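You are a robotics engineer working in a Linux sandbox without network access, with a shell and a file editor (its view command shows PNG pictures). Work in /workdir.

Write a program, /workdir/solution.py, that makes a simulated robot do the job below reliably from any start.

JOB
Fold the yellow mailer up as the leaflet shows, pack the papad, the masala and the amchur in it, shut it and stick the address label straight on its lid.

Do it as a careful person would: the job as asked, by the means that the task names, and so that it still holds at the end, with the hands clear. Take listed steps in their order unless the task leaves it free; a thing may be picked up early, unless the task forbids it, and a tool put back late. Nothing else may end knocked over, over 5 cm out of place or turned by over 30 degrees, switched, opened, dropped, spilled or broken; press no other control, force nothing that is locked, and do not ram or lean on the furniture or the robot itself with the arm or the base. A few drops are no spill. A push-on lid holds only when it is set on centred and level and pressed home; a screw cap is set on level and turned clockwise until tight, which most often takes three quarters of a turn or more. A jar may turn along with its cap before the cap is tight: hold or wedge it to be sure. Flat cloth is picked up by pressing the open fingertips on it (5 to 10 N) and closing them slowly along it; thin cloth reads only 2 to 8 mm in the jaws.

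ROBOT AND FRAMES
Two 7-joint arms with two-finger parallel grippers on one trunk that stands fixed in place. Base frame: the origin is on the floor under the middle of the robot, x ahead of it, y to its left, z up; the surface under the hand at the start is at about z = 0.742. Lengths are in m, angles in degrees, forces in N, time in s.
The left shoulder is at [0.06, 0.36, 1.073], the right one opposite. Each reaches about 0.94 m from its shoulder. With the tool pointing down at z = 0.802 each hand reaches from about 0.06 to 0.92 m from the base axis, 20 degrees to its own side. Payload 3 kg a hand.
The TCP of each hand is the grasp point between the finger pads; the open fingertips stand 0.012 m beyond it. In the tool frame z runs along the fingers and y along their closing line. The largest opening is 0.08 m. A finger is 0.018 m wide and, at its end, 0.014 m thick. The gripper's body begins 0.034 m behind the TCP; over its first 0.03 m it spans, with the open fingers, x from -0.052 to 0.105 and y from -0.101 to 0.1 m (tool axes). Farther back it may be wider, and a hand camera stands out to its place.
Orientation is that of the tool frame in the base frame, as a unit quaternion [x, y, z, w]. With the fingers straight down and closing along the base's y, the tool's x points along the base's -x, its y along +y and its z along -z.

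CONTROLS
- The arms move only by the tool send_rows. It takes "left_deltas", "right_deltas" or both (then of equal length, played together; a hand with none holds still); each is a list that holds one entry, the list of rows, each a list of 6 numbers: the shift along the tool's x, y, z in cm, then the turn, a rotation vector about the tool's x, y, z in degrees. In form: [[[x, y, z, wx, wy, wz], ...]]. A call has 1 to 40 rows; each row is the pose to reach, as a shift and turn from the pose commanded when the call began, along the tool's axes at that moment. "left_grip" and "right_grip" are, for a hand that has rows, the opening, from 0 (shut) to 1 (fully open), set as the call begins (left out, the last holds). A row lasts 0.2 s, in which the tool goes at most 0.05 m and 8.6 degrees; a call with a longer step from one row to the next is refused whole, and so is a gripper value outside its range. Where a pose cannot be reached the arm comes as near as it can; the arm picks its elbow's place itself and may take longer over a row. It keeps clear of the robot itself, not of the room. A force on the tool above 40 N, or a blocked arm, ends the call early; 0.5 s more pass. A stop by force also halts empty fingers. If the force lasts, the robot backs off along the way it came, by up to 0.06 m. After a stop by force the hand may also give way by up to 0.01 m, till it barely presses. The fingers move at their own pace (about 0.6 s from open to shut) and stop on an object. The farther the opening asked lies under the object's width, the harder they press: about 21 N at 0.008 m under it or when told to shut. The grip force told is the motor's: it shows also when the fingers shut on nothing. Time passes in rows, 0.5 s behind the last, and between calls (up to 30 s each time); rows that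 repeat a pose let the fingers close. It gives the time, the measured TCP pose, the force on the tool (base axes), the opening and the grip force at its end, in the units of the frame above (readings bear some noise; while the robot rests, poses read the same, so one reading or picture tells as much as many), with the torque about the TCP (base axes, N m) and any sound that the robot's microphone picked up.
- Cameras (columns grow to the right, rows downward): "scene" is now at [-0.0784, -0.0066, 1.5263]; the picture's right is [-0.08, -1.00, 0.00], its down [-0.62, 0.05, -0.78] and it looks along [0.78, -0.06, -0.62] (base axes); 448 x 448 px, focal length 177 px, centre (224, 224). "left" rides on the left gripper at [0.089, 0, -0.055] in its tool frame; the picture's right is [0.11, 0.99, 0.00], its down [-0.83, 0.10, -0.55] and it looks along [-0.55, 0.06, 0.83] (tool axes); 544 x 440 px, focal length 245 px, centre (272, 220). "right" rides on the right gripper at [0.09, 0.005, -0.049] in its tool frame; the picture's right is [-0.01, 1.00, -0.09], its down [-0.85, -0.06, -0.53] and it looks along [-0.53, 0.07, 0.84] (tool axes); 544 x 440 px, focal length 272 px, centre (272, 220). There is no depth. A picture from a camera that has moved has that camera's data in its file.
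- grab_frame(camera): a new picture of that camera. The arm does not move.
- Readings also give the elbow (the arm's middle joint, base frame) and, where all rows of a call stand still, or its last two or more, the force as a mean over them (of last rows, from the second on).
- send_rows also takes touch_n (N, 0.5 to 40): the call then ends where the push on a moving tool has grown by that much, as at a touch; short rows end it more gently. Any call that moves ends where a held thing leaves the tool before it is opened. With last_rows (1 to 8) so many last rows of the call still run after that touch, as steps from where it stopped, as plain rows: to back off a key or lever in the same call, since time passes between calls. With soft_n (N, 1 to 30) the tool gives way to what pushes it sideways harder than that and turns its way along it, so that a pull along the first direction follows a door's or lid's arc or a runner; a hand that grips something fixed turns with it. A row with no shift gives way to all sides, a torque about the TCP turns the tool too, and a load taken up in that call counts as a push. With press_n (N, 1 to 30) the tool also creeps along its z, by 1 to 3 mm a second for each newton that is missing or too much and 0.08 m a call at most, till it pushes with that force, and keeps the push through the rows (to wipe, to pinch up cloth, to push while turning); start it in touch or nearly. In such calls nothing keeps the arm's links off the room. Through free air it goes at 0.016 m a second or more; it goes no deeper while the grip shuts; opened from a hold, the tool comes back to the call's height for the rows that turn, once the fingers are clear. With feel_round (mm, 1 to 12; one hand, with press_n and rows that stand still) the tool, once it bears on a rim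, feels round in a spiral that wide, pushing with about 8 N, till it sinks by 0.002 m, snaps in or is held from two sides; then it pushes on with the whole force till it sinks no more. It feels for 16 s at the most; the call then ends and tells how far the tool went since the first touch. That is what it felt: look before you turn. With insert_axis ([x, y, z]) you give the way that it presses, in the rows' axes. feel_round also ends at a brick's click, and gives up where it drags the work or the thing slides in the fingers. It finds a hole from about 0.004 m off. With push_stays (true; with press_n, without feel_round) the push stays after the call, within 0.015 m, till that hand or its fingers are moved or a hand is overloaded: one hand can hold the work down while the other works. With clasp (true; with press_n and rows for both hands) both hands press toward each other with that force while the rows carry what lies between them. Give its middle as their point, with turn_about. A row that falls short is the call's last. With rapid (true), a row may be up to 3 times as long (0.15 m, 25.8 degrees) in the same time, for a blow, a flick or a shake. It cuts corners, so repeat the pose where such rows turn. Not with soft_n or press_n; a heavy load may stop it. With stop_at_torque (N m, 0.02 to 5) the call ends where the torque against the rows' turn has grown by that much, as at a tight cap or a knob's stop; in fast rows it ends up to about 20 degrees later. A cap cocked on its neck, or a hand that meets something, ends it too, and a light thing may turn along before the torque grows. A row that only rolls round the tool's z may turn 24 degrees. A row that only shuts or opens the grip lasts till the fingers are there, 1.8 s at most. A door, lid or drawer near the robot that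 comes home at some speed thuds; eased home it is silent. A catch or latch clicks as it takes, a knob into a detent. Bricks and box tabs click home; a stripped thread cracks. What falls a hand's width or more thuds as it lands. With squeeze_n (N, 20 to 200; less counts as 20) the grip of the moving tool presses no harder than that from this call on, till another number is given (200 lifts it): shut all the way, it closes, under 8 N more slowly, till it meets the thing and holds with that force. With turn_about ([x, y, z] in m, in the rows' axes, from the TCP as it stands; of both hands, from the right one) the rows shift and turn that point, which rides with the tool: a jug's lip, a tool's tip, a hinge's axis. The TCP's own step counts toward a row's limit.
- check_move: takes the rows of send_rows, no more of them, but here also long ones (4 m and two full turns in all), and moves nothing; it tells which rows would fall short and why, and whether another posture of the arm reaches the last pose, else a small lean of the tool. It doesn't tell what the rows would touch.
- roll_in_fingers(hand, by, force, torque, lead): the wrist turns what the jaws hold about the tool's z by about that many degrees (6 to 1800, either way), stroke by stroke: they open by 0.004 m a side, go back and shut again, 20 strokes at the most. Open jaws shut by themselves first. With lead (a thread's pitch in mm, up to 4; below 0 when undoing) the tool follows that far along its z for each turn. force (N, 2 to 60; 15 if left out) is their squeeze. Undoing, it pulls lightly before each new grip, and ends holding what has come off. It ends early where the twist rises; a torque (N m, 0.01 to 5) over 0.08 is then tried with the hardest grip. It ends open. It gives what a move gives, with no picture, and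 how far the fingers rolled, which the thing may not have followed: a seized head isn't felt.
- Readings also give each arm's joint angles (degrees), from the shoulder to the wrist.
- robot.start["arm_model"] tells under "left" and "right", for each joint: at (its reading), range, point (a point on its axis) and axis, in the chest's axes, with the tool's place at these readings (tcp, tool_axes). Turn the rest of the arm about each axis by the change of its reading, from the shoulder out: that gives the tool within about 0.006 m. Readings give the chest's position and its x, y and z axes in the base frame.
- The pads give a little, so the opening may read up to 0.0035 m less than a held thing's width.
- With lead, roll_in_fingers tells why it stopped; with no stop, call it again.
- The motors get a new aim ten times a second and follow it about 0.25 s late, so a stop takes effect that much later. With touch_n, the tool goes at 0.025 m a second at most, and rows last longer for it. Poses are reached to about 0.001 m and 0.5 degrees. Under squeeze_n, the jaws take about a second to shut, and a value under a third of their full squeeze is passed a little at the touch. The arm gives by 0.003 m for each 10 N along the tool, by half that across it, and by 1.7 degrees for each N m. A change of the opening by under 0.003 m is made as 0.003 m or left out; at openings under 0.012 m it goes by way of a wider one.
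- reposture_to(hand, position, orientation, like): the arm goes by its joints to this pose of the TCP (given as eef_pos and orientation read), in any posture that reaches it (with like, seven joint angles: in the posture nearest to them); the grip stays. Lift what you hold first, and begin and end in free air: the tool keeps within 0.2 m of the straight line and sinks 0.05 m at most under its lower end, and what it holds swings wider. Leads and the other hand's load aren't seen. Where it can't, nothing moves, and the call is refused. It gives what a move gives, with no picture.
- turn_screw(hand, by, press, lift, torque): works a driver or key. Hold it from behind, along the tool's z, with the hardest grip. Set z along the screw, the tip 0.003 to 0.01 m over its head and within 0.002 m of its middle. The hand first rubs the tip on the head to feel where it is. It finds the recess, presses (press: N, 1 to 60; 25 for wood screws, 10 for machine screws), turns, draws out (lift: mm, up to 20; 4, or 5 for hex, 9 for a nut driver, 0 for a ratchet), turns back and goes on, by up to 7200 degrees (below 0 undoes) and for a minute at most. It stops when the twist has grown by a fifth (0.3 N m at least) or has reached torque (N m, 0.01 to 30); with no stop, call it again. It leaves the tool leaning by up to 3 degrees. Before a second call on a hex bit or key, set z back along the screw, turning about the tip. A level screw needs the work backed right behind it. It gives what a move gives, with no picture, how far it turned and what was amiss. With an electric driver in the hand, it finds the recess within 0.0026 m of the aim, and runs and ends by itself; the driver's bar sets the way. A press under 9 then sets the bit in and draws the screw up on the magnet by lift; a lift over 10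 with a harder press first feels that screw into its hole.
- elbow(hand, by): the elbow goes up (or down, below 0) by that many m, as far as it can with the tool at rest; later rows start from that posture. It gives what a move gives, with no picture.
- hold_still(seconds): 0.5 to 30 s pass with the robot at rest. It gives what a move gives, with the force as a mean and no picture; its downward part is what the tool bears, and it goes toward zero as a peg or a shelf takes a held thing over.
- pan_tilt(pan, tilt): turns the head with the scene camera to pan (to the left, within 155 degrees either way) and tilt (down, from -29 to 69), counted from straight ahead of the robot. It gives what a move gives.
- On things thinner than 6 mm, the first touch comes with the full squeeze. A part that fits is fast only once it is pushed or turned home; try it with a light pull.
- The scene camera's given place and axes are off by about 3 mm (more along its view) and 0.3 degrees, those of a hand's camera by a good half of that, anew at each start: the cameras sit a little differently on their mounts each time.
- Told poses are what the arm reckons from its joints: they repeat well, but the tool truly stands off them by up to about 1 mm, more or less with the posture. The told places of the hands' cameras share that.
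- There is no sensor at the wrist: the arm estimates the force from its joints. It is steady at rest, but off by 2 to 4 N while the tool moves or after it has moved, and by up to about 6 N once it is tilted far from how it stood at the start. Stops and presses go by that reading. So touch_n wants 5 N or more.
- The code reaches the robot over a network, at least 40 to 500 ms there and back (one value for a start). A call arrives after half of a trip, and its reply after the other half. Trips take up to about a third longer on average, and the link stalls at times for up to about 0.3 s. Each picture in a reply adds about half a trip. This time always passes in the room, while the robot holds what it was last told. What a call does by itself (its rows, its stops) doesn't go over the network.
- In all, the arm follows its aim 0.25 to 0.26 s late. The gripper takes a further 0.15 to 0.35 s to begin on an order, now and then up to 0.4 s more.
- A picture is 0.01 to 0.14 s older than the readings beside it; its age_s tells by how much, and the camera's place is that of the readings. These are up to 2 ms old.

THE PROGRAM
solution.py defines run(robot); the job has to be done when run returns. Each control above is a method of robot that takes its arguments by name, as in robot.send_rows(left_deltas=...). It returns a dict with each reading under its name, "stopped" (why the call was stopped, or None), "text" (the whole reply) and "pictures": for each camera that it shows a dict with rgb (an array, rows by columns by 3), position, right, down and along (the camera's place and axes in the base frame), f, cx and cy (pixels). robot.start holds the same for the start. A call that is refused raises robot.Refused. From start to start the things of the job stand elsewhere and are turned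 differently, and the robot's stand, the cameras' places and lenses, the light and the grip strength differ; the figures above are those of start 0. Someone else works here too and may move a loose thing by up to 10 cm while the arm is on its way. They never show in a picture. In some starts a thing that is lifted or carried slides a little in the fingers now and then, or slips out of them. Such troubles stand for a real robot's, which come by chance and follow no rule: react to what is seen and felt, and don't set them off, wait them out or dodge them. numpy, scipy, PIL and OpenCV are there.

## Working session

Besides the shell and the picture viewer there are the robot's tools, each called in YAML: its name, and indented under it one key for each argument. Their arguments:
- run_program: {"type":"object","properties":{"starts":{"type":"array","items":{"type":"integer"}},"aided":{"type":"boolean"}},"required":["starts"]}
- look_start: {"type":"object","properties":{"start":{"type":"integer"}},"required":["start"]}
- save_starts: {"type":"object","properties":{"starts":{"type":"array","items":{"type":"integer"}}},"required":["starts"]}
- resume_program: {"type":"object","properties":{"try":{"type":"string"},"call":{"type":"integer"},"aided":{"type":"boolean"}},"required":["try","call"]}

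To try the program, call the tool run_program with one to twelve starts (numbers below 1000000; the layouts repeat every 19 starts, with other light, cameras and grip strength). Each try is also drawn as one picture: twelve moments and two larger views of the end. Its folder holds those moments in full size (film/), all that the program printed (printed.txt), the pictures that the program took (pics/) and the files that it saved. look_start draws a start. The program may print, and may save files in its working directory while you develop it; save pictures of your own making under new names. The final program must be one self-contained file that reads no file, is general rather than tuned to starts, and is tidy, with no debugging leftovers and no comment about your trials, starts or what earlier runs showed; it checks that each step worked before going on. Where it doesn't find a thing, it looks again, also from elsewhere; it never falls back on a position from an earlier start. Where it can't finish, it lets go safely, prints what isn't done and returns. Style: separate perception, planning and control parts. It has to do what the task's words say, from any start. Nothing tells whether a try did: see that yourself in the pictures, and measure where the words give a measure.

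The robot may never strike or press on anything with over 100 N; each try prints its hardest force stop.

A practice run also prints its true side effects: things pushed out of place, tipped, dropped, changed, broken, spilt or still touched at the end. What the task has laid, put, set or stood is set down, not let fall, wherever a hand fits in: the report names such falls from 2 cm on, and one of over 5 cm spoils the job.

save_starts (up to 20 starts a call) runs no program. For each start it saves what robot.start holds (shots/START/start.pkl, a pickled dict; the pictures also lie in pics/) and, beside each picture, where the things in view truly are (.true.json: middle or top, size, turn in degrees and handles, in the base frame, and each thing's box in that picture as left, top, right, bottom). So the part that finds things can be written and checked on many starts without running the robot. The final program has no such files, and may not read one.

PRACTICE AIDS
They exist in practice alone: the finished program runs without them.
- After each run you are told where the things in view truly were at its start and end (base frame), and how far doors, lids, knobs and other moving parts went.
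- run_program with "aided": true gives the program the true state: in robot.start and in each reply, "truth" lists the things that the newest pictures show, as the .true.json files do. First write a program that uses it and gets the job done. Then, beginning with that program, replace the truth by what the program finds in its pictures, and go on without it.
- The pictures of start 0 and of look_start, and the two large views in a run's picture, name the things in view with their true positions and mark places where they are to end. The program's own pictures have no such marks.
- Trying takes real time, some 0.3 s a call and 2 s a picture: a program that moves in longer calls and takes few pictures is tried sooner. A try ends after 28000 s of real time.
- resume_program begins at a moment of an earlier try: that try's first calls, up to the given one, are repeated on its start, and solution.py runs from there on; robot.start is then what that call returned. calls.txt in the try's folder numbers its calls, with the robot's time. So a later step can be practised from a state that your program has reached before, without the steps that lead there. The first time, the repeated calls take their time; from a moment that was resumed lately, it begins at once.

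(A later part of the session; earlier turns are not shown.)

```bash
cd /workdir && cat src/f_job.py
```

```text
TRIES = 3
STIFFNESS = 3000                        # of an arm along its tool, N/m
ELBOW_OUT = 0.14                        # an elbow that stands outward keeps the wrist off the other arm
USUAL_BLANK = Mailer(0, 0, 0.742, 0, 0.178, 0.107, 0.058)
BLANK_SPREADS = dict(x=0.03, y=0.03, yaw=8, length=0.015, width=0.006, height=0.005)


class Job:
    """The steps of the job. Each begins by looking where things are, and ends by checking what it did."""

    def __init__(self, robot):
        self.robot, self.arms = robot, Arms(robot)
        self.go = self.arms.go
        self.box = self.room = self.label = self.station = None
        self.cartons = {}

    # ---- Small moves

    def nudge(self, hand, u=0., v=0., z=0., **options):
        self.go(hand, nudged(self.box, self.arms.aim[hand], u, v, z), **options)

    def jaws(self, hand, opening, **options):
        self.go(hand, self.arms.aim[hand], opening, hold=1, **options)

    def press(self, hand, pose, opening=JAWS, force=18, over=0.08):
        self.go(hand, [raised(pose, over), raised(pose, 0.004)], opening)
        self.go(hand, raised(pose, -force / STIFFNESS), step=0.0015)

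    def bear(self, hand, force):
        """Goes down till the hand presses with about this force."""
        for _ in range(7):
            missing = force - self.arms.force(hand)[2]
            if missing < 0.2 * force:
                return
            self.nudge(hand, z=-max(0.0025, missing / STIFFNESS), step=0.002)
        raise Failed('found nothing to hold down')

    def hold_wall(self, hand, u, back=10):
        pose = wall_hold(self.box, hand, u, back)
        self.go(hand, [raised(pose, 0.03), raised(pose, 0.005)], JAWS)
        self.bear(hand, 6)
        self.nudge(hand, v=0.0025, step=0.002)
        self.bear(hand, 20)

    def leave_wall(self, hand):
        self.go(hand, [raised(self.arms.aim[hand], 0.03), standby_pose(self.box, hand)])

    def feel_edge(self, hand, pose_at):
        """Moves a finger along pose_at(distance) till a panel's edge holds it back. Returns that distance."""
        way, done = unit(pose_at(0.01)[:3] - pose_at(0)[:3]), -0.007
        for distance in (0.0025, 0.005, 0.0075):
            self.go(hand, [pose_at(part) for part in np.arange(distance, done + 1e-4, -0.0025)[::-1]])
            done, reached = distance, (self.arms.pose(hand) - pose_at(0))[:3] @ way
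            if distance - reached > 0.0015:
                return reached - 0.0003
        raise Failed('felt no edge')

    def feel_table(self, hand, pose, opening):
        """Sets the fingertips on the table. Returns how much higher than reckoned it is; beyond its edge, hardly any."""
        self.go(hand, [raised(pose, z) for z in (0.04, 0.004, 0.001, -0.0015, -0.0038)], opening)
        z = self.arms.pose(hand)[2] - pose[2] + 0.0002
        if z < -0.0029:
            z = 0
            self.go(hand, raised(pose, z))
        return z

    # ---- Looking

    def survey(self):
        """Finds and measures the blank, corrects the cameras by it, and finds everything else on the table."""
        arms = self.arms
        box, fit = find_blank(arms.look('scene'), USUAL_BLANK, BLANK_SPREADS)
        middle = box.to_base((0, 0.05, 0)) if fit > 0.5 else np.array([0.6, 0, box.z])
        above = {hand: np.array([min(middle[0] - 0.03, 0.6), middle[1] - s * 0.25, box.z + 0.36, 0, 15, 0])
                 for hand, s in SIGN.items()}
        arms.move(above, JAWS)
        self.robot.pan_tilt(pan=math.degrees(math.atan2(middle[1], middle[0])), tilt=50)
        wide = [arms.look(camera) for camera in CAMERAS]
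        box, fit = max((find_blank(view, USUAL_BLANK, BLANK_SPREADS) for view in wide), key=lambda found: found[1])
        box, found = fit_edges(box, dict(BLANK_SPREADS, z=0.01), wide, blank_edge)
        if quality(found) < 0.6:
            raise Failed('the flat mailer is not to be seen')
        views, feeler = list(wide), min(HANDS, key=lambda hand: abs(np.linalg.norm(box.origin[:2] - shoulder(hand)) - 0.55))
        self.go('right', shifted(above['right'], (0, -0.1, 0)))
        for hand, s in SIGN.items():
            for pose in measuring_poses(box, hand):
                self.go(hand, pose)
                views.append(arms.look(hand))
            if hand == feeler:
                touch = tip_pose(box.origin + CARD * UP, bearing(hand, box.origin))
                self.go(hand, [raised(touch, 0.04), raised(touch, 0.008)], 0)
                if not self.go(hand, raised(touch, -0.015), step=0.0012, touch_n=7):
                    raise Failed('felt no table')
                box = box.but(z=tip_of(arms.pose(hand))[2] - CARD + 0.0003)
                self.go(hand, raised(touch, 0.2))
            self.go(hand, shifted(above[hand], (0, -0.1 * s, -0.1)), JAWS)
        self.box, found = fit_edges(box, BLANK_SPREADS, views, blank_edge, mounts=CAMERAS)
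        if quality(found) < 0.7:
            for mount in arms.mounts.values():
                mount[:] = 0
            raise Failed('the pictures of the mailer do not agree')
        table = find_table(wide[:2], self.box)
        self.label, fit = find_label(wide[:2], table)
        self.room = Room(table, find_leaflet(wide, table), feeder_under(self.label))
        self.cartons = find_cartons(wide[:2], table, (self.room.leaflet, self.room.feeder))
        if fit < 0.5 or len(self.cartons) < len(CARTONS):
            raise Failed('the label or a carton is not to be seen')

    def track(self, **expected):
        """Looks where the mailer is now; `expected` are hinge angles that should have changed."""
        self.views = [self.arms.look(camera) for camera in CAMERAS]
        self.box = self.box.but(**expected)
        return self.box

    def watch(self, **expected):
        """Takes both hands high above the mailer's sides, and looks at it from there."""
        self.arms.move({hand: watch_pose(self.box.but(yaw=self.station[2]), hand) for hand in HANDS}, JAWS)
        return self.track(**expected)

    def unwind(self, hand):
        """Takes an arm, by its joints, from any posture in free air to where it watches."""
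        pose = watch_pose(self.box.but(yaw=self.station[2]), hand)
        self.arms.reposture(hand, pose, self.arms.usual_joints(hand, pose, 0))

    def ready(self, left=ELBOW_OUT, right=ELBOW_OUT):
        """Sets the elbows, and brings both hands down from where they watch."""
        poses = {hand: standby_pose(self.box, hand) for hand in HANDS}
        for hand, out in zip(HANDS, (left, right)):
            self.arms.settle(hand, poses[hand], out)
        self.arms.move(poses, JAWS)
        return self.track()

    def check(self, **least):
        for name, angle in least.items():
            if self.box.get(name) < angle:
                raise Failed(f"the {name.replace('_', ' ')} stands at {self.box.get(name):.0f} degrees only")

    def find_carton(self, name, hand):
        """Looks for a carton from above where it last was, then from higher up and all over the table."""
        last, room = self.cartons[name], self.room
        for twist, height, middle in ((0, 0.14, last.origin), (-30, 0.25, last.origin), (0, 0.36, None)):
            self.go(hand, carton_watch_pose(last.origin, hand, twist, height), JAWS)
            found = find_cartons([self.arms.look(hand)], room.table, (room.leaflet, room.feeder), middle)
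            if name in found:
                self.cartons.update(found)
                return found[name]
        raise Failed(f'the {name} is not to be seen')

    # ---- Making room

    def take(self, name, hand):
        """Grips a carton across its width, and returns the hand's pose."""
        carton = self.find_carton(name, hand)
        self.go(hand, raised(grip_pose(carton, hand), 0.09))
        views = [self.arms.look(hand)]
        self.go(hand, raised(grip_pose(carton, hand), 0.03))
        carton, fit = fit_carton(views + [self.arms.look(hand)], carton)
        if fit < 0.5:
            raise Failed(f'the {name} is no longer there')
        pose = grip_pose(carton, hand)
        others = [other for key, other in self.cartons.items() if key != name]
        self.go(hand, raised(pose, 0.018), grip_opening(carton, others), hold=1)
        if self.go(hand, pose, touch_n=12):
            raise Failed(f'met something beside the {name}')
        self.jaws(hand, 0, squeeze_n=20)
        if abs(self.arms.opening(hand) - carton.width) > 0.007:
            raise Failed(f'missed the {name}')
        self.arms.carrier = hand
        self.cartons[name] = carton.but(width=self.arms.opening(hand) + 0.001)
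        return pose

    def let_go(self, hand, opening):
        self.arms.carrier = None
        self.jaws(hand, opening, squeeze_n=200)

    def park(self, name, hand, place):
        self.arms.move({side: aside_pose(self.box, side) for side in HANDS if side != hand})
        start, goal = self.take(name, hand), grip_pose(place, hand)
        self.go(hand, [raised(start, 0.035), raised(goal, 0.035), raised(goal, 0.008), raised(goal, 0.001)])
        self.let_go(hand, place.width + 0.02)
        self.cartons[name] = self.cartons[name].but(x=place.x, y=place.y, yaw=place.yaw)
        self.nudge(hand, z=0.13)

    def make_room(self):
        """Chooses where the mailer is to be folded, and puts aside the cartons that lie in the way."""
        _, self.station, moves = plan_layout(self.box, self.room, self.cartons)
        for move in moves:
            self.attempt(self.park, *move)

    def slide(self, ways_at):
        """Presses on the mailer with both hands and takes it along their ways, which ways_at(height) gives."""
        for hand, way in ways_at(0.13).items():
            self.arms.settle(hand, way[0], ELBOW_OUT)
        for height, step in ((0.13, 0.04), (0.008, 0.04), (0.0015, 0.0015)):
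            self.arms.move({hand: way[0] for hand, way in ways_at(height).items()}, 0.008, step)
        self.arms.move(ways_at(0.0015), step=0.012, swing=6)
        self.arms.move({hand: raised(self.arms.aim[hand], 0.09) for hand in HANDS})

    def drag(self):
        """Slides the blank to its station with both hands."""
        for _ in range(6):
            box, station = self.watch(), self.station
            if np.linalg.norm(box.origin[:2] - station[:2]) < 0.01 and abs(wrap(box.yaw - station[2])) < 3.5:
                return
            way = np.vstack([(box.x, box.y, box.yaw), plan_drag(box, station, self.room, self.cartons)])
            way = way[np.abs(way[:, 2] - box.yaw) < 70]
            self.slide(lambda height: drag_poses(box, way, height))
            self.box = box.but(x=way[-1, 0], y=way[-1, 1], yaw=wrap(box.yaw + 0.85 * (way[-1, 2] - box.yaw)))
            self.robot.pan_tilt(pan=math.degrees(math.atan2(self.box.y, self.box.x)), tilt=50)
        raise Failed('the mailer does not slide into place')

    # ---- Folding

    def pry(self, hand, pose_at, radius, bite, top):
        """Lifts a flat panel by friction on its edge, so far that it stays a little off the table."""
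        z = self.feel_table(hand, pose_at(0, radius + 0.007), JAWS)
        radius -= self.feel_edge(hand, lambda distance: pose_at(0, radius - distance, z))
        scale = 0.055 / radius
        self.go(hand, [pose_at(angle, radius - bite, z)
                       for angle in (2 * scale, 6 * scale, *np.arange(12 * scale, top, 7 * scale), top)])
        self.go(hand, [pose_at(angle, radius - bite * angle / top, z) for angle in (top - 8, top - 16, top - 24)]
                + [pose_at(top - 24, radius + 0.02, z)])

    def fold_front(self):
        box = self.ready(right=0.2)
        self.go('right', at(box, (0.1, -0.2, 0.1), 90), JAWS)
        self.press('left', floor_hold(box, 'left', -0.035))
        self.nudge('left', v=-0.003)
        self.pry('right', *front_pry(box), bite=0.0038, top=35)
        self.nudge('left', z=0.015)
        box = self.track(front=12)
        self.check(front=4)
        self.press('left', floor_hold(box, 'left', 0.012 - box.length / 2), over=0.01)
        self.nudge('left', v=-0.003)
        self.go('right', nudged(box, front_pose(box, 5), v=-0.008), step=0.01)
        self.go('right', [front_pose(box, angle) for angle in range(5, 146, 5)])
        self.arms.wait(11)
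        self.go('right', [front_pose(box, angle) for angle in range(140, 49, -10)])
        self.nudge('right', 0.06, 0, 0.09)
        self.nudge('left', v=0.01, z=0.08)
        self.watch(front=82)
        self.check(front=72)

    def fold_back(self):
        box = self.ready()
        self.go('left', at(box, (-0.2, 0.15, 0.1), -71), JAWS)
        self.press('right', floor_hold(box, 'right', 0.05))
        self.pry('left', *back_pry(box), bite=0.003, top=38)
        self.go('left', [nudged(box, back_pose(box, 2), v=0.008)] + [back_pose(box, angle) for angle in range(2, 87, 4)])
        self.go('left', [back_pose(box, angle) for angle in range(82, 17, -8)])
        self.go('right', [raised(self.arms.aim['right'], 0.02), at(box, (0.19, -0.005, 0.03)), at(box, (0.19, 0, 0.08), 90)])
        box = self.track(back=42, lid=2)
        self.check(back=25)
        self.press('right', panel_hold(box, 'right', 90, 10), 0.068, 16)
        self.go('left', [back_pose(box, angle) for angle in range(22, 151, 4)])
        self.arms.wait(11)
        self.go('left', [back_pose(box, angle) for angle in range(146, 57, -8)])
        self.nudge('left', -0.1, 0.01)
        self.nudge('right', z=0.09)
        self.go('left', raised(standby_pose(box, 'left'), 0.04))
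        self.watch(back=82, lid=4)
        self.check(back=72)

    def swing_ear(self, hand, wall):
        box, s = self.box, SIGN[hand]
        first = ear_pose(box, hand, wall, -12)
        beside = nudged(box, first, u=s * 0.045, z=0.025)
        self.go(hand, [beside, first], JAWS)
        self.go(hand, [ear_pose(box, hand, wall, angle) for angle in (*np.linspace(-5, 61, 10), *range(70, 141, 10))])
        self.arms.wait(8)
        self.go(hand, [ear_pose(box, hand, wall, angle) for angle in range(126, 65, -12)])
        self.go(hand, [nudged(box, self.arms.aim[hand], u=s * 0.07, z=0.01), beside])

    def fold_ear(self, hand, wall):
        box = self.ready(left=0. if hand == 'left' else ELBOW_OUT)
        if hand == 'left':
            self.press('right', panel_hold(box, 'right'), 0.064, 25, 0.07)
            self.swing_ear(hand, wall)
            self.nudge('right', z=0.1)
        elif wall == 'back':
            pose = crease_hold(box, 'left')
            way = [nudged(box, pose, v=-0.012, z=0.085), nudged(box, pose, v=-0.008, z=0.012)]
            self.go('left', way)
            self.press('left', pose, force=25, over=0.004)
            self.swing_ear(hand, wall)
            self.go('left', way[::-1] + [standby_pose(box, 'left')])
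        else:
            self.hold_wall('left', 0.03)
            self.swing_ear(hand, wall)
            self.leave_wall('left')
        self.go(hand, standby_pose(box, hand))
        self.watch(**{f'{hand}_{wall}_ear': 81})
        self.check(**{f'{hand}_{wall}_ear': 70})

    def roll_side(self, hand):
        """Raises a side wall and rolls it over the ears, till its tabs click into the floor."""
        s, holder = SIGN[hand], OTHER[hand]
        self.hold_wall(holder, self.ready(left=0. if hand == 'left' else ELBOW_OUT).length / 2 - 0.028)
        box = self.track()
        hinge = box.length / 2
        z = self.feel_table(hand, side_pose(box, hand, hinge, bite=-0.007), SIDE_OPENING)
        hinge -= self.feel_edge(hand, lambda bite: raised(side_pose(box, hand, hinge, bite=bite), z))
        first, *strokes = side_strokes(box, hand, hinge)
        for stroke in [[raised(pose, z) for pose in first]] + strokes:
            self.go(hand, stroke)
        self.go(hand, at(box, (s * (hinge - 0.0115), SIDE_V, box.height - 0.032)), 0.028, step=0.002, hold=2)
        if box.get(holder + '_outer') < 45:
            self.nudge(holder, v=0.005, step=0.002)
        else:
            self.leave_wall(holder)
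        if not self.lock(hand, s * (hinge - RIM / 2)):
            self.go(hand, sum(strokes[1:], [])[::-1], SIDE_OPENING)
            raise Failed(f'the {hand} wall does not click home')
        u = box.to_local(self.arms.pose(hand)[:3])[0] - s * 0.005
        self.go(hand, lock_pose(box, hand, u, 0.006), 0.036)
        self.go(hand, lock_pose(box, hand, u, 0.075))
        self.leave_wall(holder)
        self.go(hand, standby_pose(box, hand), JAWS)
        self.watch(front=89, back=88, **{f'{hand}_{part}': 90 for part in ('outer', 'rim', 'inner', 'front_ear', 'back_ear')})

    def clicks(self, hand, pose, **options):
        """Presses toward a pose, as far as the force limit allows, and listens."""
        with contextlib.suppress(Failed):
            self.go(hand, pose, **options)
        return self.arms.heard

    def lock(self, hand, u):
        """Pinches the double wall, then presses its rim down with the palm while the fingers loosely guide it.

        Friction lets the tabs go only a little way each time, so both are repeated. Returns whether they clicked.
        """
        box, arms = self.box, self.arms
        for opening in (0.0132, 0.0136, 0.013, 0.014, 0.0132, 0.0146, 0.0128, 0.0138, 0.0134, 0.015):
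            if self.clicks(hand, lock_pose(box, hand, u, 0.013), opening=0, step=0.002, hold=6):
                return True
            u, pinched = box.to_local(arms.pose(hand)[:3])[0], arms.opening(hand)
            if pinched < 0.0055:
                break
            self.go(hand, lock_pose(box, hand, u, 0.013), max(opening, pinched + 0.0035), hold=4)
            for lean in (10, 12, 10, 12, 13, 14):
                if (self.clicks(hand, lock_pose(box, hand, u, 0.005, lean), step=0.003, swing=2)
                        or pinched < 0.0115 and self.clicks(hand, lock_pose(box, hand, u, -0.0065, lean), step=0.0015, hold=3)):
                    return True
                if pinched >= 0.0115 or arms.squeeze(hand) > 12:
                    break
            self.jaws(hand, arms.opening(hand) + 0.005)
            self.go(hand, lock_pose(box, hand, u, 0.013), step=0.004, swing=3)
        return False

    # ---- Packing and shutting

    def pack(self, name):
        hand, index = packing_hand(self.box, self.cartons[name]), list(CARTONS).index(name)
        s, box = SIGN[hand], self.ready()
        self.go(OTHER[hand], nudged(box, standby_pose(box, OTHER[hand]), u=-s * 0.06))
        self.go(hand, [raised(pose, 0.08) for pose in way_round(box, self.room, hand, grip_pose(self.cartons[name], hand))[:0:-1]])
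        way = way_round(box, self.room, hand, self.take(name, hand))
        self.go(hand, way + [packing_pose(box, GRIP_BACK, s * 0.18, box.height + 0.035, -0.05)])
        box = self.track()
        places = plan_packing(box, [self.cartons[key].width for key in CARTONS], index)
        u = places[0][0]
        self.go(hand, [packing_pose(box, GRIP_BACK, *place)
                       for place in ((u, box.height + 0.035, -0.02), (u, box.height + 0.012), places[0])])
        if places[1:]:
            self.go(hand, [packing_pose(box, GRIP_BACK, *place) for place in places[1:]], step=0.008)
        self.let_go(hand, self.cartons[name].width + 0.005)
        u = places[-1][0]
        self.go(hand, [packing_pose(box, GRIP_BACK, *place) for place in ((u, box.height + 0.02), (u, box.height + 0.05, -0.02))])
        self.jaws(hand, JAWS)
        self.track()
        self.go(hand, standby_pose(box, hand))
        self.watch()

    def fold_wing(self, hand):
        s, holder = SIGN[hand], OTHER[hand]
        self.ready(*((0., 0.) if hand == 'left' else (0.2, ELBOW_OUT)))
        self.hold_wall(holder, 0.035, 18)
        box = self.track()
        first = wing_pose(box, hand, 0, 0.012)
        self.go(hand, [nudged(box, first, u=s * 0.035), first], JAWS)
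        self.go(hand, [wing_pose(box, hand, angle) for angle in (*range(0, 40, 8), *range(40, 131, 10), 138, 143, 147, 151, 155)])
        self.arms.wait(9)
        self.go(hand, [wing_pose(box, hand, angle) for angle in range(126, 65, -12)])
        self.nudge(hand, u=s * 0.05)
        self.leave_wall(holder)
        self.go(hand, standby_pose(box, hand))
        self.watch(**{hand + '_wing': 90})
        self.check(**{hand + '_wing': 80})

    def fold_flap(self):
        self.hold_wall('left', self.ready(left=0.2).length / 2 - 0.022, 14)
        box = self.track()
        first = flap_pose(box, 2, 0, 0.03)
        self.go('right', [nudged(box, first, u=0.14), first, flap_pose(box, 2, 0, 0.005)], 0)
        self.go('right', flap_pose(box, 2, 0, -0.003), step=0.002)
        self.go('right', flap_way(box, (2, 0, -0.003), (15, 4, -0.004), (12, 25, -0.004), (5, 50, -0.004),
                                  (12, 78, -0.002), (28, 133, 0)))
        self.arms.wait(9)
        self.go('right', flap_way(box, (28, 133, 0), (20, 80, 0), (18, 60, 0.015)))
        self.nudge('right', z=0.03)
        self.leave_wall('left')
        self.watch(lid=9, flap=76)
        self.check(flap=60)

    def tuck(self):
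        box = self.ready()
        self.go('right', [nudged(box, knee_pose(box, 9, 76, 0.056), u=u, z=z) for u, z in ((0.2, 0.03), (0, 0.03), (0, 0.003))],
                0.056)
        self.go('right', [knee_pose(box, 9 + more / 4, 76 + more, 0.056) for more in range(5, 45, 6)])
        self.go('right', knee_pose(box, 23, 120, 0.04), 0.04, step=0.002, hold=2)
        self.go('right', [knee_pose(box, lid, 120, 0.04) for lid in (*range(28, 61, 4), 63, 66)])
        self.go('right', tuck_way(box, 0.04), step=0.003, swing=3)
        self.nudge('right', v=-0.002, z=0.06)
        self.jaws('right', 0)
        shut = at(box, (0, 0.02 - box.width / 2, box.height + 0.002), 90)
        self.go('right', [raised(shut, 0.006), shut], step=0.004)
        self.arms.wait(4)
        self.nudge('right', z=0.08)
        self.watch(lid=90, flap=90)
        self.check(lid=86)

    # ---- Labelling

    def turn_box(self):
        change = plan_turning(self.arms.models['right'], self.box, self.room)
        if change:
            self.slide(lambda height: turning_poses(self.box, change, height))
            self.box = self.box.but(yaw=self.box.yaw + 0.8 * change)
            self.watch()

    def stick_label(self):
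        box, arms = self.ready(), self.arms
        views = []
        for twist in (-35, 35):
            self.go('right', carton_watch_pose(self.label.origin, 'right', twist, 0.12))
            views.append(arms.look('right'))
        label, found = fit_edges(self.label, dict(x=0.005, y=0.005, yaw=4), views, label_edge, spacing=0.003)
        if quality(found) < 0.6:
            raise Failed('the label is not on its feeder')
        cost, roll, (high, before, grip, lifted), taking, laying = plan_label(arms.models['right'], label, box, self.room)
        if math.isinf(cost):
            raise Failed('the label is out of reach')
        self.nudge('right', z=0.06)
        arms.reposture('right', high, taking)
        self.go('right', [before, grip], 0.028)
        self.go('right', [raised(grip, z) for z in (0, 0.002, 0.006)], 0, hold=2)
        self.go('right', lifted, step=0.015)
        high, *way = label_lay_way(box, roll)
        arms.reposture('right', high, laying)
        self.go('left', [at(box, (-0.2, 0, 0.14), -110), nudged(box, dab_pose(box, 0.05, 0.05, 18), u=-0.1)], 0)
        self.go('right', way[0])
        self.track()
        self.go('right', way[1:])
        self.go('left', [dab_pose(box, 0.03, 0.03, 20), dab_pose(box, 0.022, 0.008, 20)])
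        self.go('left', dab_pose(box, 0.022, 0, 20), step=0.002)
        for pose, step, hold in zip(label_leave_way(box, roll), (0.003, 0.0015, 0.003, 0.03), (3, 0, 0, 0)):
            self.go('right', pose, 0.006, step=step, hold=hold)
        self.unwind('right')
        for v in np.linspace(0.028, -0.028, 5):
            self.go('left', [raised(arms.aim['left'], 0.012), dab_pose(box, v, 0.012), dab_pose(box, v, 0.003)], 0.012)
            self.go('left', dab_pose(box, v, -0.003), step=0.002)
        self.go('left', [dab_pose(box, 0, 0.05), at(box, (-0.2, 0, 0.14), -140)])
        self.watch()

    # ---- The whole job

    def withdraw(self):
        """Lifts the hands off the work, first the one that moved last while the other still holds it down."""
        for hands, by in ((self.arms.moved, 0.07), (HANDS, 0.12)):
            with contextlib.suppress(Failed, self.robot.Refused):
                self.arms.move({hand: raised(self.arms.aim[hand], by) for hand in hands}, step=0.015)
        if self.station is not None:
            try:
                self.watch()
            except Failed:
                for hand in HANDS:
                    self.unwind(hand)

    def attempt(self, step, *arguments):
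        for _ in range(TRIES):
            try:
                return step(*arguments)
            except (Failed, self.robot.Refused) as error:
                print(f'{step.__name__}: {error}')
                self.withdraw()
        raise GaveUp(step.__name__)

    def steps(self):
        return [(self.survey,), (self.make_room,), (self.drag,), (self.fold_front,), (self.fold_back,),
                *((self.fold_ear, hand, wall) for hand in HANDS[::-1] for wall in ('back', 'front')),
                (self.roll_side, 'left'), (self.roll_side, 'right'), *((self.pack, name) for name in CARTONS),
                (self.fold_wing, 'right'), (self.fold_wing, 'left'), (self.fold_flap,), (self.tuck,),
                (self.turn_box,), (self.stick_label,)]
```

```bash
cd /workdir && cat src/c_room.py src/d_1folds.py
```

```text
CARTONS = {'papad': (27, 0.085), 'masala': (120, 0.075), 'amchur': (7, 0.059)}      # hue, usual length
CARTON_WIDTH, CARTON_HEIGHT = 0.04, 0.0195
LABEL_SIZE = (0.05, 0.075, 0.0004)
FEEDER_SIZE = (0.12, 0.118, 0.075)
LEAFLET_SIZE = (0.42, 0.16, 0.24)


@dataclass
class Room:
    """What stays where it is. The v axis of each points away from the robot."""
    table: Block
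    leaflet: Block
    feeder: Block


def mosaic(views, points, feature):
    """The mean of a feature over the views that show each point, and whether any does."""
    shown = [view.shows(points) for view in views]
    total = sum(feature(view.colours(points)) * seen for view, seen in zip(views, shown))
    count = np.sum(shown, 0)
    return (total / np.maximum(count, 1)).astype(np.float32), (count > 0).astype(np.float32)


def patch_mean(values, seen, cell, yaw, middle, size):
    """For every cell, the mean over a rectangle set off from it; and the share of that rectangle in view."""
    half = int((math.hypot(*middle) + math.hypot(*size) / 2) / cell) + 1
    near = plane_grid((-half, -half), (half + 1, half + 1), 1) * cell
    inside = np.clip(0.5 - Block(*rz(yaw)[:2, :2] @ middle, 0, yaw, *size, 0).gap(near) / cell, 0, 1)
    kernel = (inside / inside.sum()).astype(np.float32)
    share = cv2.filter2D(seen, -1, kernel, borderType=cv2.BORDER_CONSTANT)
    return cv2.filter2D(values * seen, -1, kernel, borderType=cv2.BORDER_CONSTANT) / np.maximum(share, 1e-3), share


def best_place(grid, yaws, score):
    """The greatest score(yaw) over a grid: (score, x, y, yaw)."""
    scores = ((score(yaw), yaw) for yaw in yaws)
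    return max((values.max(), *grid.reshape(-1, 2)[values.argmax()], yaw) for values, yaw in scores)


def whiteness(rgb):
    return rgb.min(-1)


def warmth(rgb):
    return (rgb[..., 0] - rgb[..., 2]) / (rgb[..., 0] + 30)


def find_table(views, blank):
    """The wooden top: its front edge and its two ends."""
    def step(frame, points, inward):
        rise, count = 0, 0
        for view in views:
            inner, outer = (frame.to_base(lift(points + side * 0.008 * np.array(inward), 0)) for side in (1, -1))
            seen = view.shows(inner) & view.shows(outer)
            rise += (np.clip(warmth(view.colours(inner)) - warmth(view.colours(outer)), -0.12, 0.12) * seen).sum(1)
            count += seen.sum(1)
        return np.convolve(rise / np.maximum(count, points.shape[1]), np.ones(5), 'same')

    fronts, ends = plane_grid((-0.34, -0.45), (0, 0.45), 0.003)[:, ::6, ::-1], []
    scores = [(step(blank.but(yaw=yaw), fronts, (0, 1)), yaw) for yaw in np.arange(-120, -60, 0.75)]
    score, yaw = max(scores, key=lambda pair: pair[0].max())
    front, frame = fronts[score.argmax(), 0, 1], blank.but(yaw=yaw)
    for side in (-1, 1):
        points = plane_grid((0.28, front + 0.02), (0.75, front + 0.35), 0.003)[:, ::4] * (side, 1)
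        ends.append(points[step(frame, points, (-side, 0)).argmax(), 0, 0])
    return Block(*frame.to_base((np.mean(ends), front + 0.3, 0)), yaw, ends[1] - ends[0], 0.6, 0)


def find_leaflet(views, table):
    """The leaflet and its stand, by the line where its white foot meets the table."""
    cell, (length, depth, _) = 0.005, LEAFLET_SIZE
    grid = plane_grid((-0.5, -0.05), (0.5, 0.28), cell)
    white, seen = mosaic(views, table.to_base(lift(grid, 0)), lambda rgb: np.log(whiteness(rgb) + 30))

    def score(yaw):
        paper, wood = (patch_mean(white, seen, cell, yaw, (0, v), (length, 0.016)) for v in (0.01, -0.01))
        return (paper[0] - wood[0]) * np.minimum(paper[1], wood[1])

    _, u, v, yaw = best_place(grid, range(-24, 25, 2), score)
    return Block(*table.to_base((u, v, 0) + rz(yaw) @ (0, depth / 2, 0)), table.yaw + yaw, *LEAFLET_SIZE)


def label_edge(view, colours):
    return falls(whiteness(colours)) / 15


def find_label(views, table):
    """The white label on its dark feeder. Returns it and the quality of the match."""
    cell, z = 0.004, table.z + FEEDER_SIZE[2]
    grid = plane_grid((-0.6, -0.4), (0.6, 0.35), cell)
    points = table.to_base(lift(grid, FEEDER_SIZE[2]))
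    white, seen = mosaic(views, points, lambda rgb: np.log(whiteness(rgb) + 30))
    dark, _ = mosaic(views, points, lambda rgb: np.log(np.maximum(2 * rgb[..., 0] - rgb[..., 2], 0) + 30))

    def score(yaw):
        paper, share = patch_mean(white, seen, cell, yaw, (0, 0), LABEL_SIZE[:2])
        around = [patch_mean(dark, seen, cell, yaw, *part) for part in (
            ((0, 0.068), (0.11, 0.055)), ((-0.042, 0.02), (0.028, 0.05)), ((0.042, 0.02), (0.028, 0.05)))]
        return (paper - np.max([mean for mean, _ in around], 0)) * share * np.min([part for _, part in around], 0)

    _, u, v, yaw = best_place(grid, range(0, 360, 8), score)
    label = Block(*table.to_base((u, v, 0))[:2], z, wrap(table.yaw + yaw), *LABEL_SIZE)
    label, found = fit_edges(label, dict(x=0.01, y=0.01, yaw=8), views, label_edge, (4, 3, 2, 1.3, 1), 0.003)
    return label, quality(found)


def feeder_under(label):
    return Block(*label.to_base((0, 0.045, -FEEDER_SIZE[2])), label.yaw, *FEEDER_SIZE)


def hue_of(rgb):
    """Hue and saturation."""
    hsv = cv2.cvtColor(np.float32(rgb).reshape(1, -1, 3), cv2.COLOR_RGB2HSV).reshape(np.shape(rgb))
    return hsv[..., 0], hsv[..., 1]


def carton_colour(view, carton):
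    spots = [(u * carton.length, v * carton.width, carton.height) for u in (-.33, -.28, .28, .33) for v in (-.36, .36)]
    return np.median(view.colours(carton.to_base(spots)), 0)


def fit_carton(views, carton):
    """Fits a carton's top face, which is of one colour but for its white name strip."""
    def edge(view, colours):
        paint = carton_colour(view, carton)
        white = whiteness(view.colours(carton.to_base(np.linspace((-.02, -.005, 0), (.02, .005, 0)) + UP * carton.height)))
        unlike = np.linalg.norm(colours - paint, axis=-1) / np.linalg.norm(paint)
        inside = np.maximum(np.exp(-unlike / 0.6), 1.5 * whiteness(colours) / white.max() - 0.3)
        sharp = np.linalg.norm(falls(colours), axis=-1) / (0.08 * np.linalg.norm(paint))
        before = np.pad(inside, ((0, 0), (2, 0)), 'edge')[:, :-6]
        after = np.pad(inside, ((0, 0), (0, 2)), 'edge')[:, 6:]
        return sharp * np.clip((np.minimum(before, 0.9) - after) / 0.1, 0, 1)

    spreads = dict(x=0.008, y=0.008, yaw=8, length=0.008, width=0.003)
    carton, found = fit_edges(carton, spreads, views, edge, (5, 3, 2, 1.3, 1), 0.002)
    return carton, quality(found)


def find_cartons(views, table, obstacles=(), middle=None, reach=0.16, floor=0.):
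    """Cartons that lie flat, on the whole table or round a place: name -> Block."""
    cell = 0.002
    if middle is None:
        grid = plane_grid(table.corners().min(0)[:2], table.corners().max(0)[:2], cell)
    else:
        grid = plane_grid(middle[:2] - reach, middle[:2] + reach, cell)
    points = lift(grid, table.z + floor + CARTON_HEIGHT)
    white, seen = mosaic(views, points, whiteness)
    yaws, ridges = range(0, 180, 10), []
    for yaw in yaws:
        strip, *sides = (patch_mean(white, seen, cell, yaw, (0, v), (0.07, 0.011)) for v in (0, -0.014, 0.014))
        ridges.append(np.min([(strip[0] - mean) * share for mean, share in sides], 0) * strip[1])
    ridge = np.max(ridges, 0) * (table.gap(grid) < 0)
    for obstacle in obstacles:
        ridge *= obstacle.gap(grid) > 0.015
    matches = []
    for _ in range(6):
        at = np.unravel_index(ridge.argmax(), ridge.shape)
        if ridge[at] < 20:
            break
        strength = min(ridge[at] / 50, 1)
        guess = Block(*grid[at], table.z + floor, yaws[np.argmax(np.array(ridges)[:, at[0], at[1]])], 0.06,
                      CARTON_WIDTH, CARTON_HEIGHT)
        ridge *= guess.gap(grid) > 0.018
        showing = [view for view in views if view.shows(guess.corners(CARTON_HEIGHT)).sum() > 2]
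        if not showing:
            continue
        hue, saturation = hue_of(np.mean([carton_colour(view, guess) for view in showing], 0))
        for name, (usual_hue, length) in CARTONS.items():
            miss = abs(wrap(hue - usual_hue)) / (40 if name == 'masala' else 20)
            if miss < 1 and saturation > 0.3:
                carton, fit = fit_carton(showing, guess.but(length=length))
                score = fit * strength - 0.3 * miss ** 2 - 0.2 * ((carton.length - length) / 0.015) ** 2
                matches.append((score, name, carton))
    cartons = {}
    for score, name, carton in sorted(matches, key=lambda match: -match[0]):
        if score > 0.25 and name not in cartons and all(other.gap(carton.origin) > 0 for other in cartons.values()):
            cartons[name] = carton
    return cartons


# ======================================================================================
# Planning
# ======================================================================================

BACK_OF_FINGER = JAWS / 2 + FINGER      # from the tool's axis to the back of a wide open finger
SIDE_OPENING = 0.044                    # the jaws while a side wall is rolled
SIDE_V = -0.022                         # where along a side wall the fingers work, clear of the lid


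def at(block, point, twist=0, lean=(0, 0), offset=(0, 0, 0)):
    """The hand pose for a point of a block's frame. With no twist, the hand's camera is on the block's near side."""
    return tip_pose(block.to_base(point), block.yaw + 90 + twist, rz(block.yaw)[:2, :2] @ lean, offset)


def nudged(block, pose, u=0., v=0., z=0.):
    return shifted(pose, rz(block.yaw) @ (u, v, z))


def between(corners, weights):
    """Evenly spread values from corner to corner, one for each weighted unit of change."""
    values = []
    for start, end in zip(corners, corners[1:]):
        count = math.ceil(np.abs(np.subtract(end, start))[:len(weights)] @ weights)
        values += list(np.linspace(start, end, max(count, 1) + 1)[1:])
    return values


def measuring_poses(box, hand):
    """Views of the blank from three sides and heights, which also tell how the hand's camera sits."""
    middle = box.to_base((0, 0.05, 0))
    toward = bearing(hand, middle)
    x, y = middle[:2] - 0.04 * np.array(cs(toward))
    return [np.array([x, y, box.z + z, yaw, *(10 * np.array(cs(yaw)))])
            for yaw, z in zip(toward + SIGN[hand] * np.array([-50, 15, 90]), (0.25, 0.13, 0.2))]


def aside_pose(box, hand):
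    return np.array([0.42, -0.5 * SIGN[hand], box.z + 0.26, 0, 0, 0])


def watch_pose(box, hand):
    s = SIGN[hand]
    return at(box, (s * 0.18, -0.03, 0.27), s * 55, (-s * 2, 4))


def standby_pose(box, hand):
    return at(box, (SIGN[hand] * 0.23, -0.04, 0.12), SIGN[hand] * 45)


def floor_hold(box, hand, u):
    """Holds the floor down while the other hand raises the front or the back wall."""
    return at(box, (u, 0.015, 0.0045), 0, (0, 15)) if hand == 'left' else at(box, (u, -0.012, CARD), 0, (0, 3))


def crease_hold(box, hand):
    """One finger on the floor, near the back wall, and one on the side panel."""
    return at(box, (SIGN[hand] * (box.length / 2 + 0.026), box.width / 2 - 0.047, CARD))


def panel_hold(box, hand, twist=70, lean=0):
    s = SIGN[hand]
    return at(box, (s * (box.length / 2 + box.height + 0.03), 0, CARD + lean / 1e4), s * twist, (s * lean, 0))


def wall_hold(box, hand, u, back):
    """One finger on the top edge of the front wall, the hand leaning out of the way."""
    s, v = SIGN[hand], -box.width / 2 - min(box.height * cs(box.get('front'))[0] + 0.002, 0.007)
    return at(box, (s * u, v, box.height), s * 30, (s * 16, -back), (0, s * JAWS / 2, 0))


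def pry_pose(box, hinge, out, twist, angle, radius, z=0.):
    """The back of a finger against a panel's free edge, `radius` from its hinge."""
    (c, s), out = cs(angle), np.array(out, float)
    point = (*(hinge + out * (radius * c + CARD / 2 * s)), CARD / 2 * (1 - c) + radius * s + z)
    return at(box, point, twist, -out, (0, -BACK_OF_FINGER, 0))


def front_pry(box):
    return (lambda *where: pry_pose(box, (0.035, -box.width / 2), (0, -1), 90, *where)), box.height - 0.0015


def front_pose(box, angle):
    """The back of a finger under the front wall, which stands at this angle."""
    (c, s), radius = cs(angle), box.height - 0.0015
    radius, overlap = (radius, np.clip(radius * s - 0.001, 0, 0.012)) if angle <= 90 else (radius - 0.012, 0)
    out = radius * c + CARD / 2 * s - 0.0025 * max(c, 0)
    return at(box, (0.06, -box.width / 2 - out, CARD / 2 * (1 - c) + radius * s), 90,
              (np.clip((angle - 10) / 4, 0, 15), 1), (0, -BACK_OF_FINGER, -overlap))


def back_lever(box):
    """The back wall is raised by the far edge of the left wing: that place's u, and its distance from the hinge."""
    return -box.length / 2 - 0.009, box.height + box.width - 0.0175


def back_pry(box):
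    u, radius = back_lever(box)
    return (lambda *where: pry_pose(box, (u, box.width / 2), (0, 1), -71, *where)), radius


def back_pose(box, angle):
    (c, s), (u, radius) = cs(angle), back_lever(box)
    radius, overlap = (radius, np.interp(angle, (50, 80), (0.005, 0.014))) if angle <= 90 else (radius - 0.014, 0)
    point = (u, box.width / 2 + radius * c + CARD / 2 * s - 0.002 * max(c, 0),
             max(0.001, CARD / 2 * (1 - c) + radius * s - overlap))
    lean = -np.clip(angle - 8, 0, 25), np.clip((angle - 10) * 0.6, 0, 15) - 1
    return at(box, point, -71 - min(19, angle / 4), lean, (0, -BACK_OF_FINGER, 0))


def ear_pose(box, hand, wall, angle):
    """The back of a finger against an ear of the front or back wall."""
    s, t, overlap = SIGN[hand], 1 if wall == 'back' else -1, 0.012
    out, up = cs(np.interp(angle, (-12, 15), (np.clip(box.get(wall) - 2, 74, 87), 87)))
    upward, inward, sideways = np.array([0, t * out, up]), np.array([0, -t * up, out]), np.array([s, 0., 0.])
    c, sine = cs(angle)
    along, normal = sideways * c + inward * sine, inward * c - sideways * sine
    point = (np.array([s * (box.length / 2 - 0.0033), t * box.width / 2, CARD / 2]) - normal * CARD / 2
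             + upward * (0.69 * box.height - 0.0135 - t * 0.0025) + along * (0.45 * box.width - overlap * (angle >= 90)))
    twist = s * t * np.interp(angle, (15, 55), (35, 0))
    lean = np.interp(angle, (15, 55), (30, 22)) * np.array(cs(twist - 90)) * (t > 0)
    return at(box, point, twist, lean, (-t * (0.009 - overlap * (angle < 90)), s * BACK_OF_FINGER, -0.002))


def side_pose(box, hand, hinge, outer=0, curl=0, overlap=0., bite=0., lean=-1):
    """The inner finger at the free edge of a side panel whose outer wall stands at `outer`, its inner wall at
    `curl` to that. The finger first pushes with its back, then with its end, and at last pulls with its pad."""
    s, slope, radius = SIGN[hand], outer + curl, box.height - 0.002
    c, sine = cs(slope)
    if slope <= 90 - lean:
        offset = (0, s * (SIDE_OPENING / 2 + FINGER), -overlap)
    elif slope <= 180 - lean:
        radius, offset = radius - overlap, (0, s * (SIDE_OPENING / 2 + FINGER), 0)
    else:
        radius, offset = radius - overlap - FINGER, (0, s * SIDE_OPENING / 2, 0)
    u, z = (np.array([hinge - bite, CARD / 2]) + box.height * np.array(cs(outer)) + RIM * np.array(cs(outer + curl / 2))
            + CARD / 2 * np.array([sine, -c]) + radius * np.array([c, sine]))
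    return at(box, (s * u, SIDE_V, z), 0, (s * lean, 0), offset)


def side_strokes(box, hand, hinge):
    """Raises the inner panel, then the outer wall under it, and rolls the inner panel over into the box."""
    strokes = [
        [(0, 0, 0, .003, -1), (0, 2, 0, .003, -1), (0, 6, 0, .003, -1), (0, 25, .001, .003, -1),
         (0, 40, .002, .0025, -1), (0, 56, .004, .0015, 14), (0, 78, .013, 0, 16)],
        [(45, 76, .013, 0, 14)], [(90, 76, .013, 0, 8)], [(90, 90, .011, 0, 0)], [(90, 115, .007, 0, 0)],
        [(90, 140, -.002, 0, 0)]]
    strokes = [before[-1:] + stroke for before, stroke in zip([[]] + strokes, strokes)]
    return [[side_pose(box, hand, hinge, *values) for values in between(stroke, (1 / 6, 1 / 9))] for stroke in strokes]


def lock_pose(box, hand, u, z, lean=0):
    """Astride a double wall, with the palm `z` above it; the lean swings the fingertips outward."""
    return at(box, (u, SIDE_V, box.height + z), 0, (-SIGN[hand] * lean, 0), (0, 0, -0.047))


def wing_pose(box, hand, angle, gap=0.):
    (c, sine), s, radius = cs(angle), SIGN[hand], box.height - 0.017
    point = (s * (box.length / 2 - 0.011 + radius * c + (CARD / 2 + gap) * sine),
             box.width / 2 - 0.002 - radius * sine + (CARD / 2 + gap) * c, box.height + 0.052)
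    return at(box, point, 0, (s * 35, -np.interp(angle, (30, 90), (0, 8))),
              (0.008 * np.clip((90 - angle) / 10, -1, 1), s * BACK_OF_FINGER, 0))


def flap_point(box, lid, flap, radius):
    """The v and z of a point on the outside of the tuck flap."""
    (c, s), reach = cs(lid), box.width - 0.0033
    knee = np.array([box.width / 2 - reach * s, box.height + CARD / 2 + reach * c])
    c, s = cs(lid + flap)
    return knee + radius * np.array([-s, c]) + CARD / 2 * np.array([c, s])


def flap_pose(box, lid, flap, above=0.):
    """Shut fingers on the flap's edge, then on its back."""
    length = 0.9 * box.height
    radius, across = (length, 0.002) if lid + flap <= 90 else (length - 0.016, -FINGER)
    v, z = flap_point(box, lid, flap, radius)
    return at(box, (0.025, v, z + above), 90, (0, -np.interp(lid + flap, (95, 160), (0, 15))), (0, across, 0))


def flap_way(box, *corners):
    return [flap_pose(box, *values) for values in between(corners, (0.2, 0.1))]


def knee_pose(box, lid, flap, opening, above=0.):
    """The jaws astride the crease between lid and flap, the near pad on the flap."""
    v, z = flap_point(box, lid, flap, 0.032)
    return at(box, (0, v, z + above), 90, (0, -np.interp(lid, (25, 65), (0, 25))), (0, opening / 2, 0))


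def tuck_way(box, opening):
    """Slides the flap down behind the front wall while the far finger brings the lid down."""
    return [at(box, (0, v - box.width / 2, box.height + z), 90, (0, -lean), (0, opening / 2, 0))
            for lean, v, z in ((22, 0.006, 0.004), (12, -0.001, 0.003), (4, -0.002, 0.003), (0, -0.002, 0.001))]


def working_poses(box):
    """The poses that take the hands farthest from the mailer, or nearest to the table: (hand, pose, opening)."""
    poses = [('left', floor_hold(box, 'left', 0), JAWS), ('right', panel_hold(box, 'right', 90, 10), JAWS),
             ('right', flap_pose(box, 2, 0), 0), ('left', nudged(box, back_pose(box, 2), v=0.02), JAWS)]
    poses += [('right', front_pose(box, angle), JAWS) for angle in (5, 145)]
    poses += [('left', back_pose(box, angle), JAWS) for angle in (20, 35, 150)]
    for hand, s in SIGN.items():
        poses += [(hand, pose, JAWS) for pose in (
            wall_hold(box, hand, 0.07, 18), nudged(box, wing_pose(box, hand, 0, 0.012), u=s * 0.035),
            ear_pose(box, hand, 'back', 20), ear_pose(box, hand, 'back', 140),
            *(nudged(box, ear_pose(box, hand, wall, angle), u=s * out)
              for wall in ('front', 'back') for angle, out in ((-12, 0.045), (66, 0.07))))]
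        poses += [(hand, side_pose(box, hand, box.length / 2, *values), SIDE_OPENING)
                  for values in ((0, 0, 0, -0.007), (0, 56, 0.004, 0, 14))]
    return poses
```

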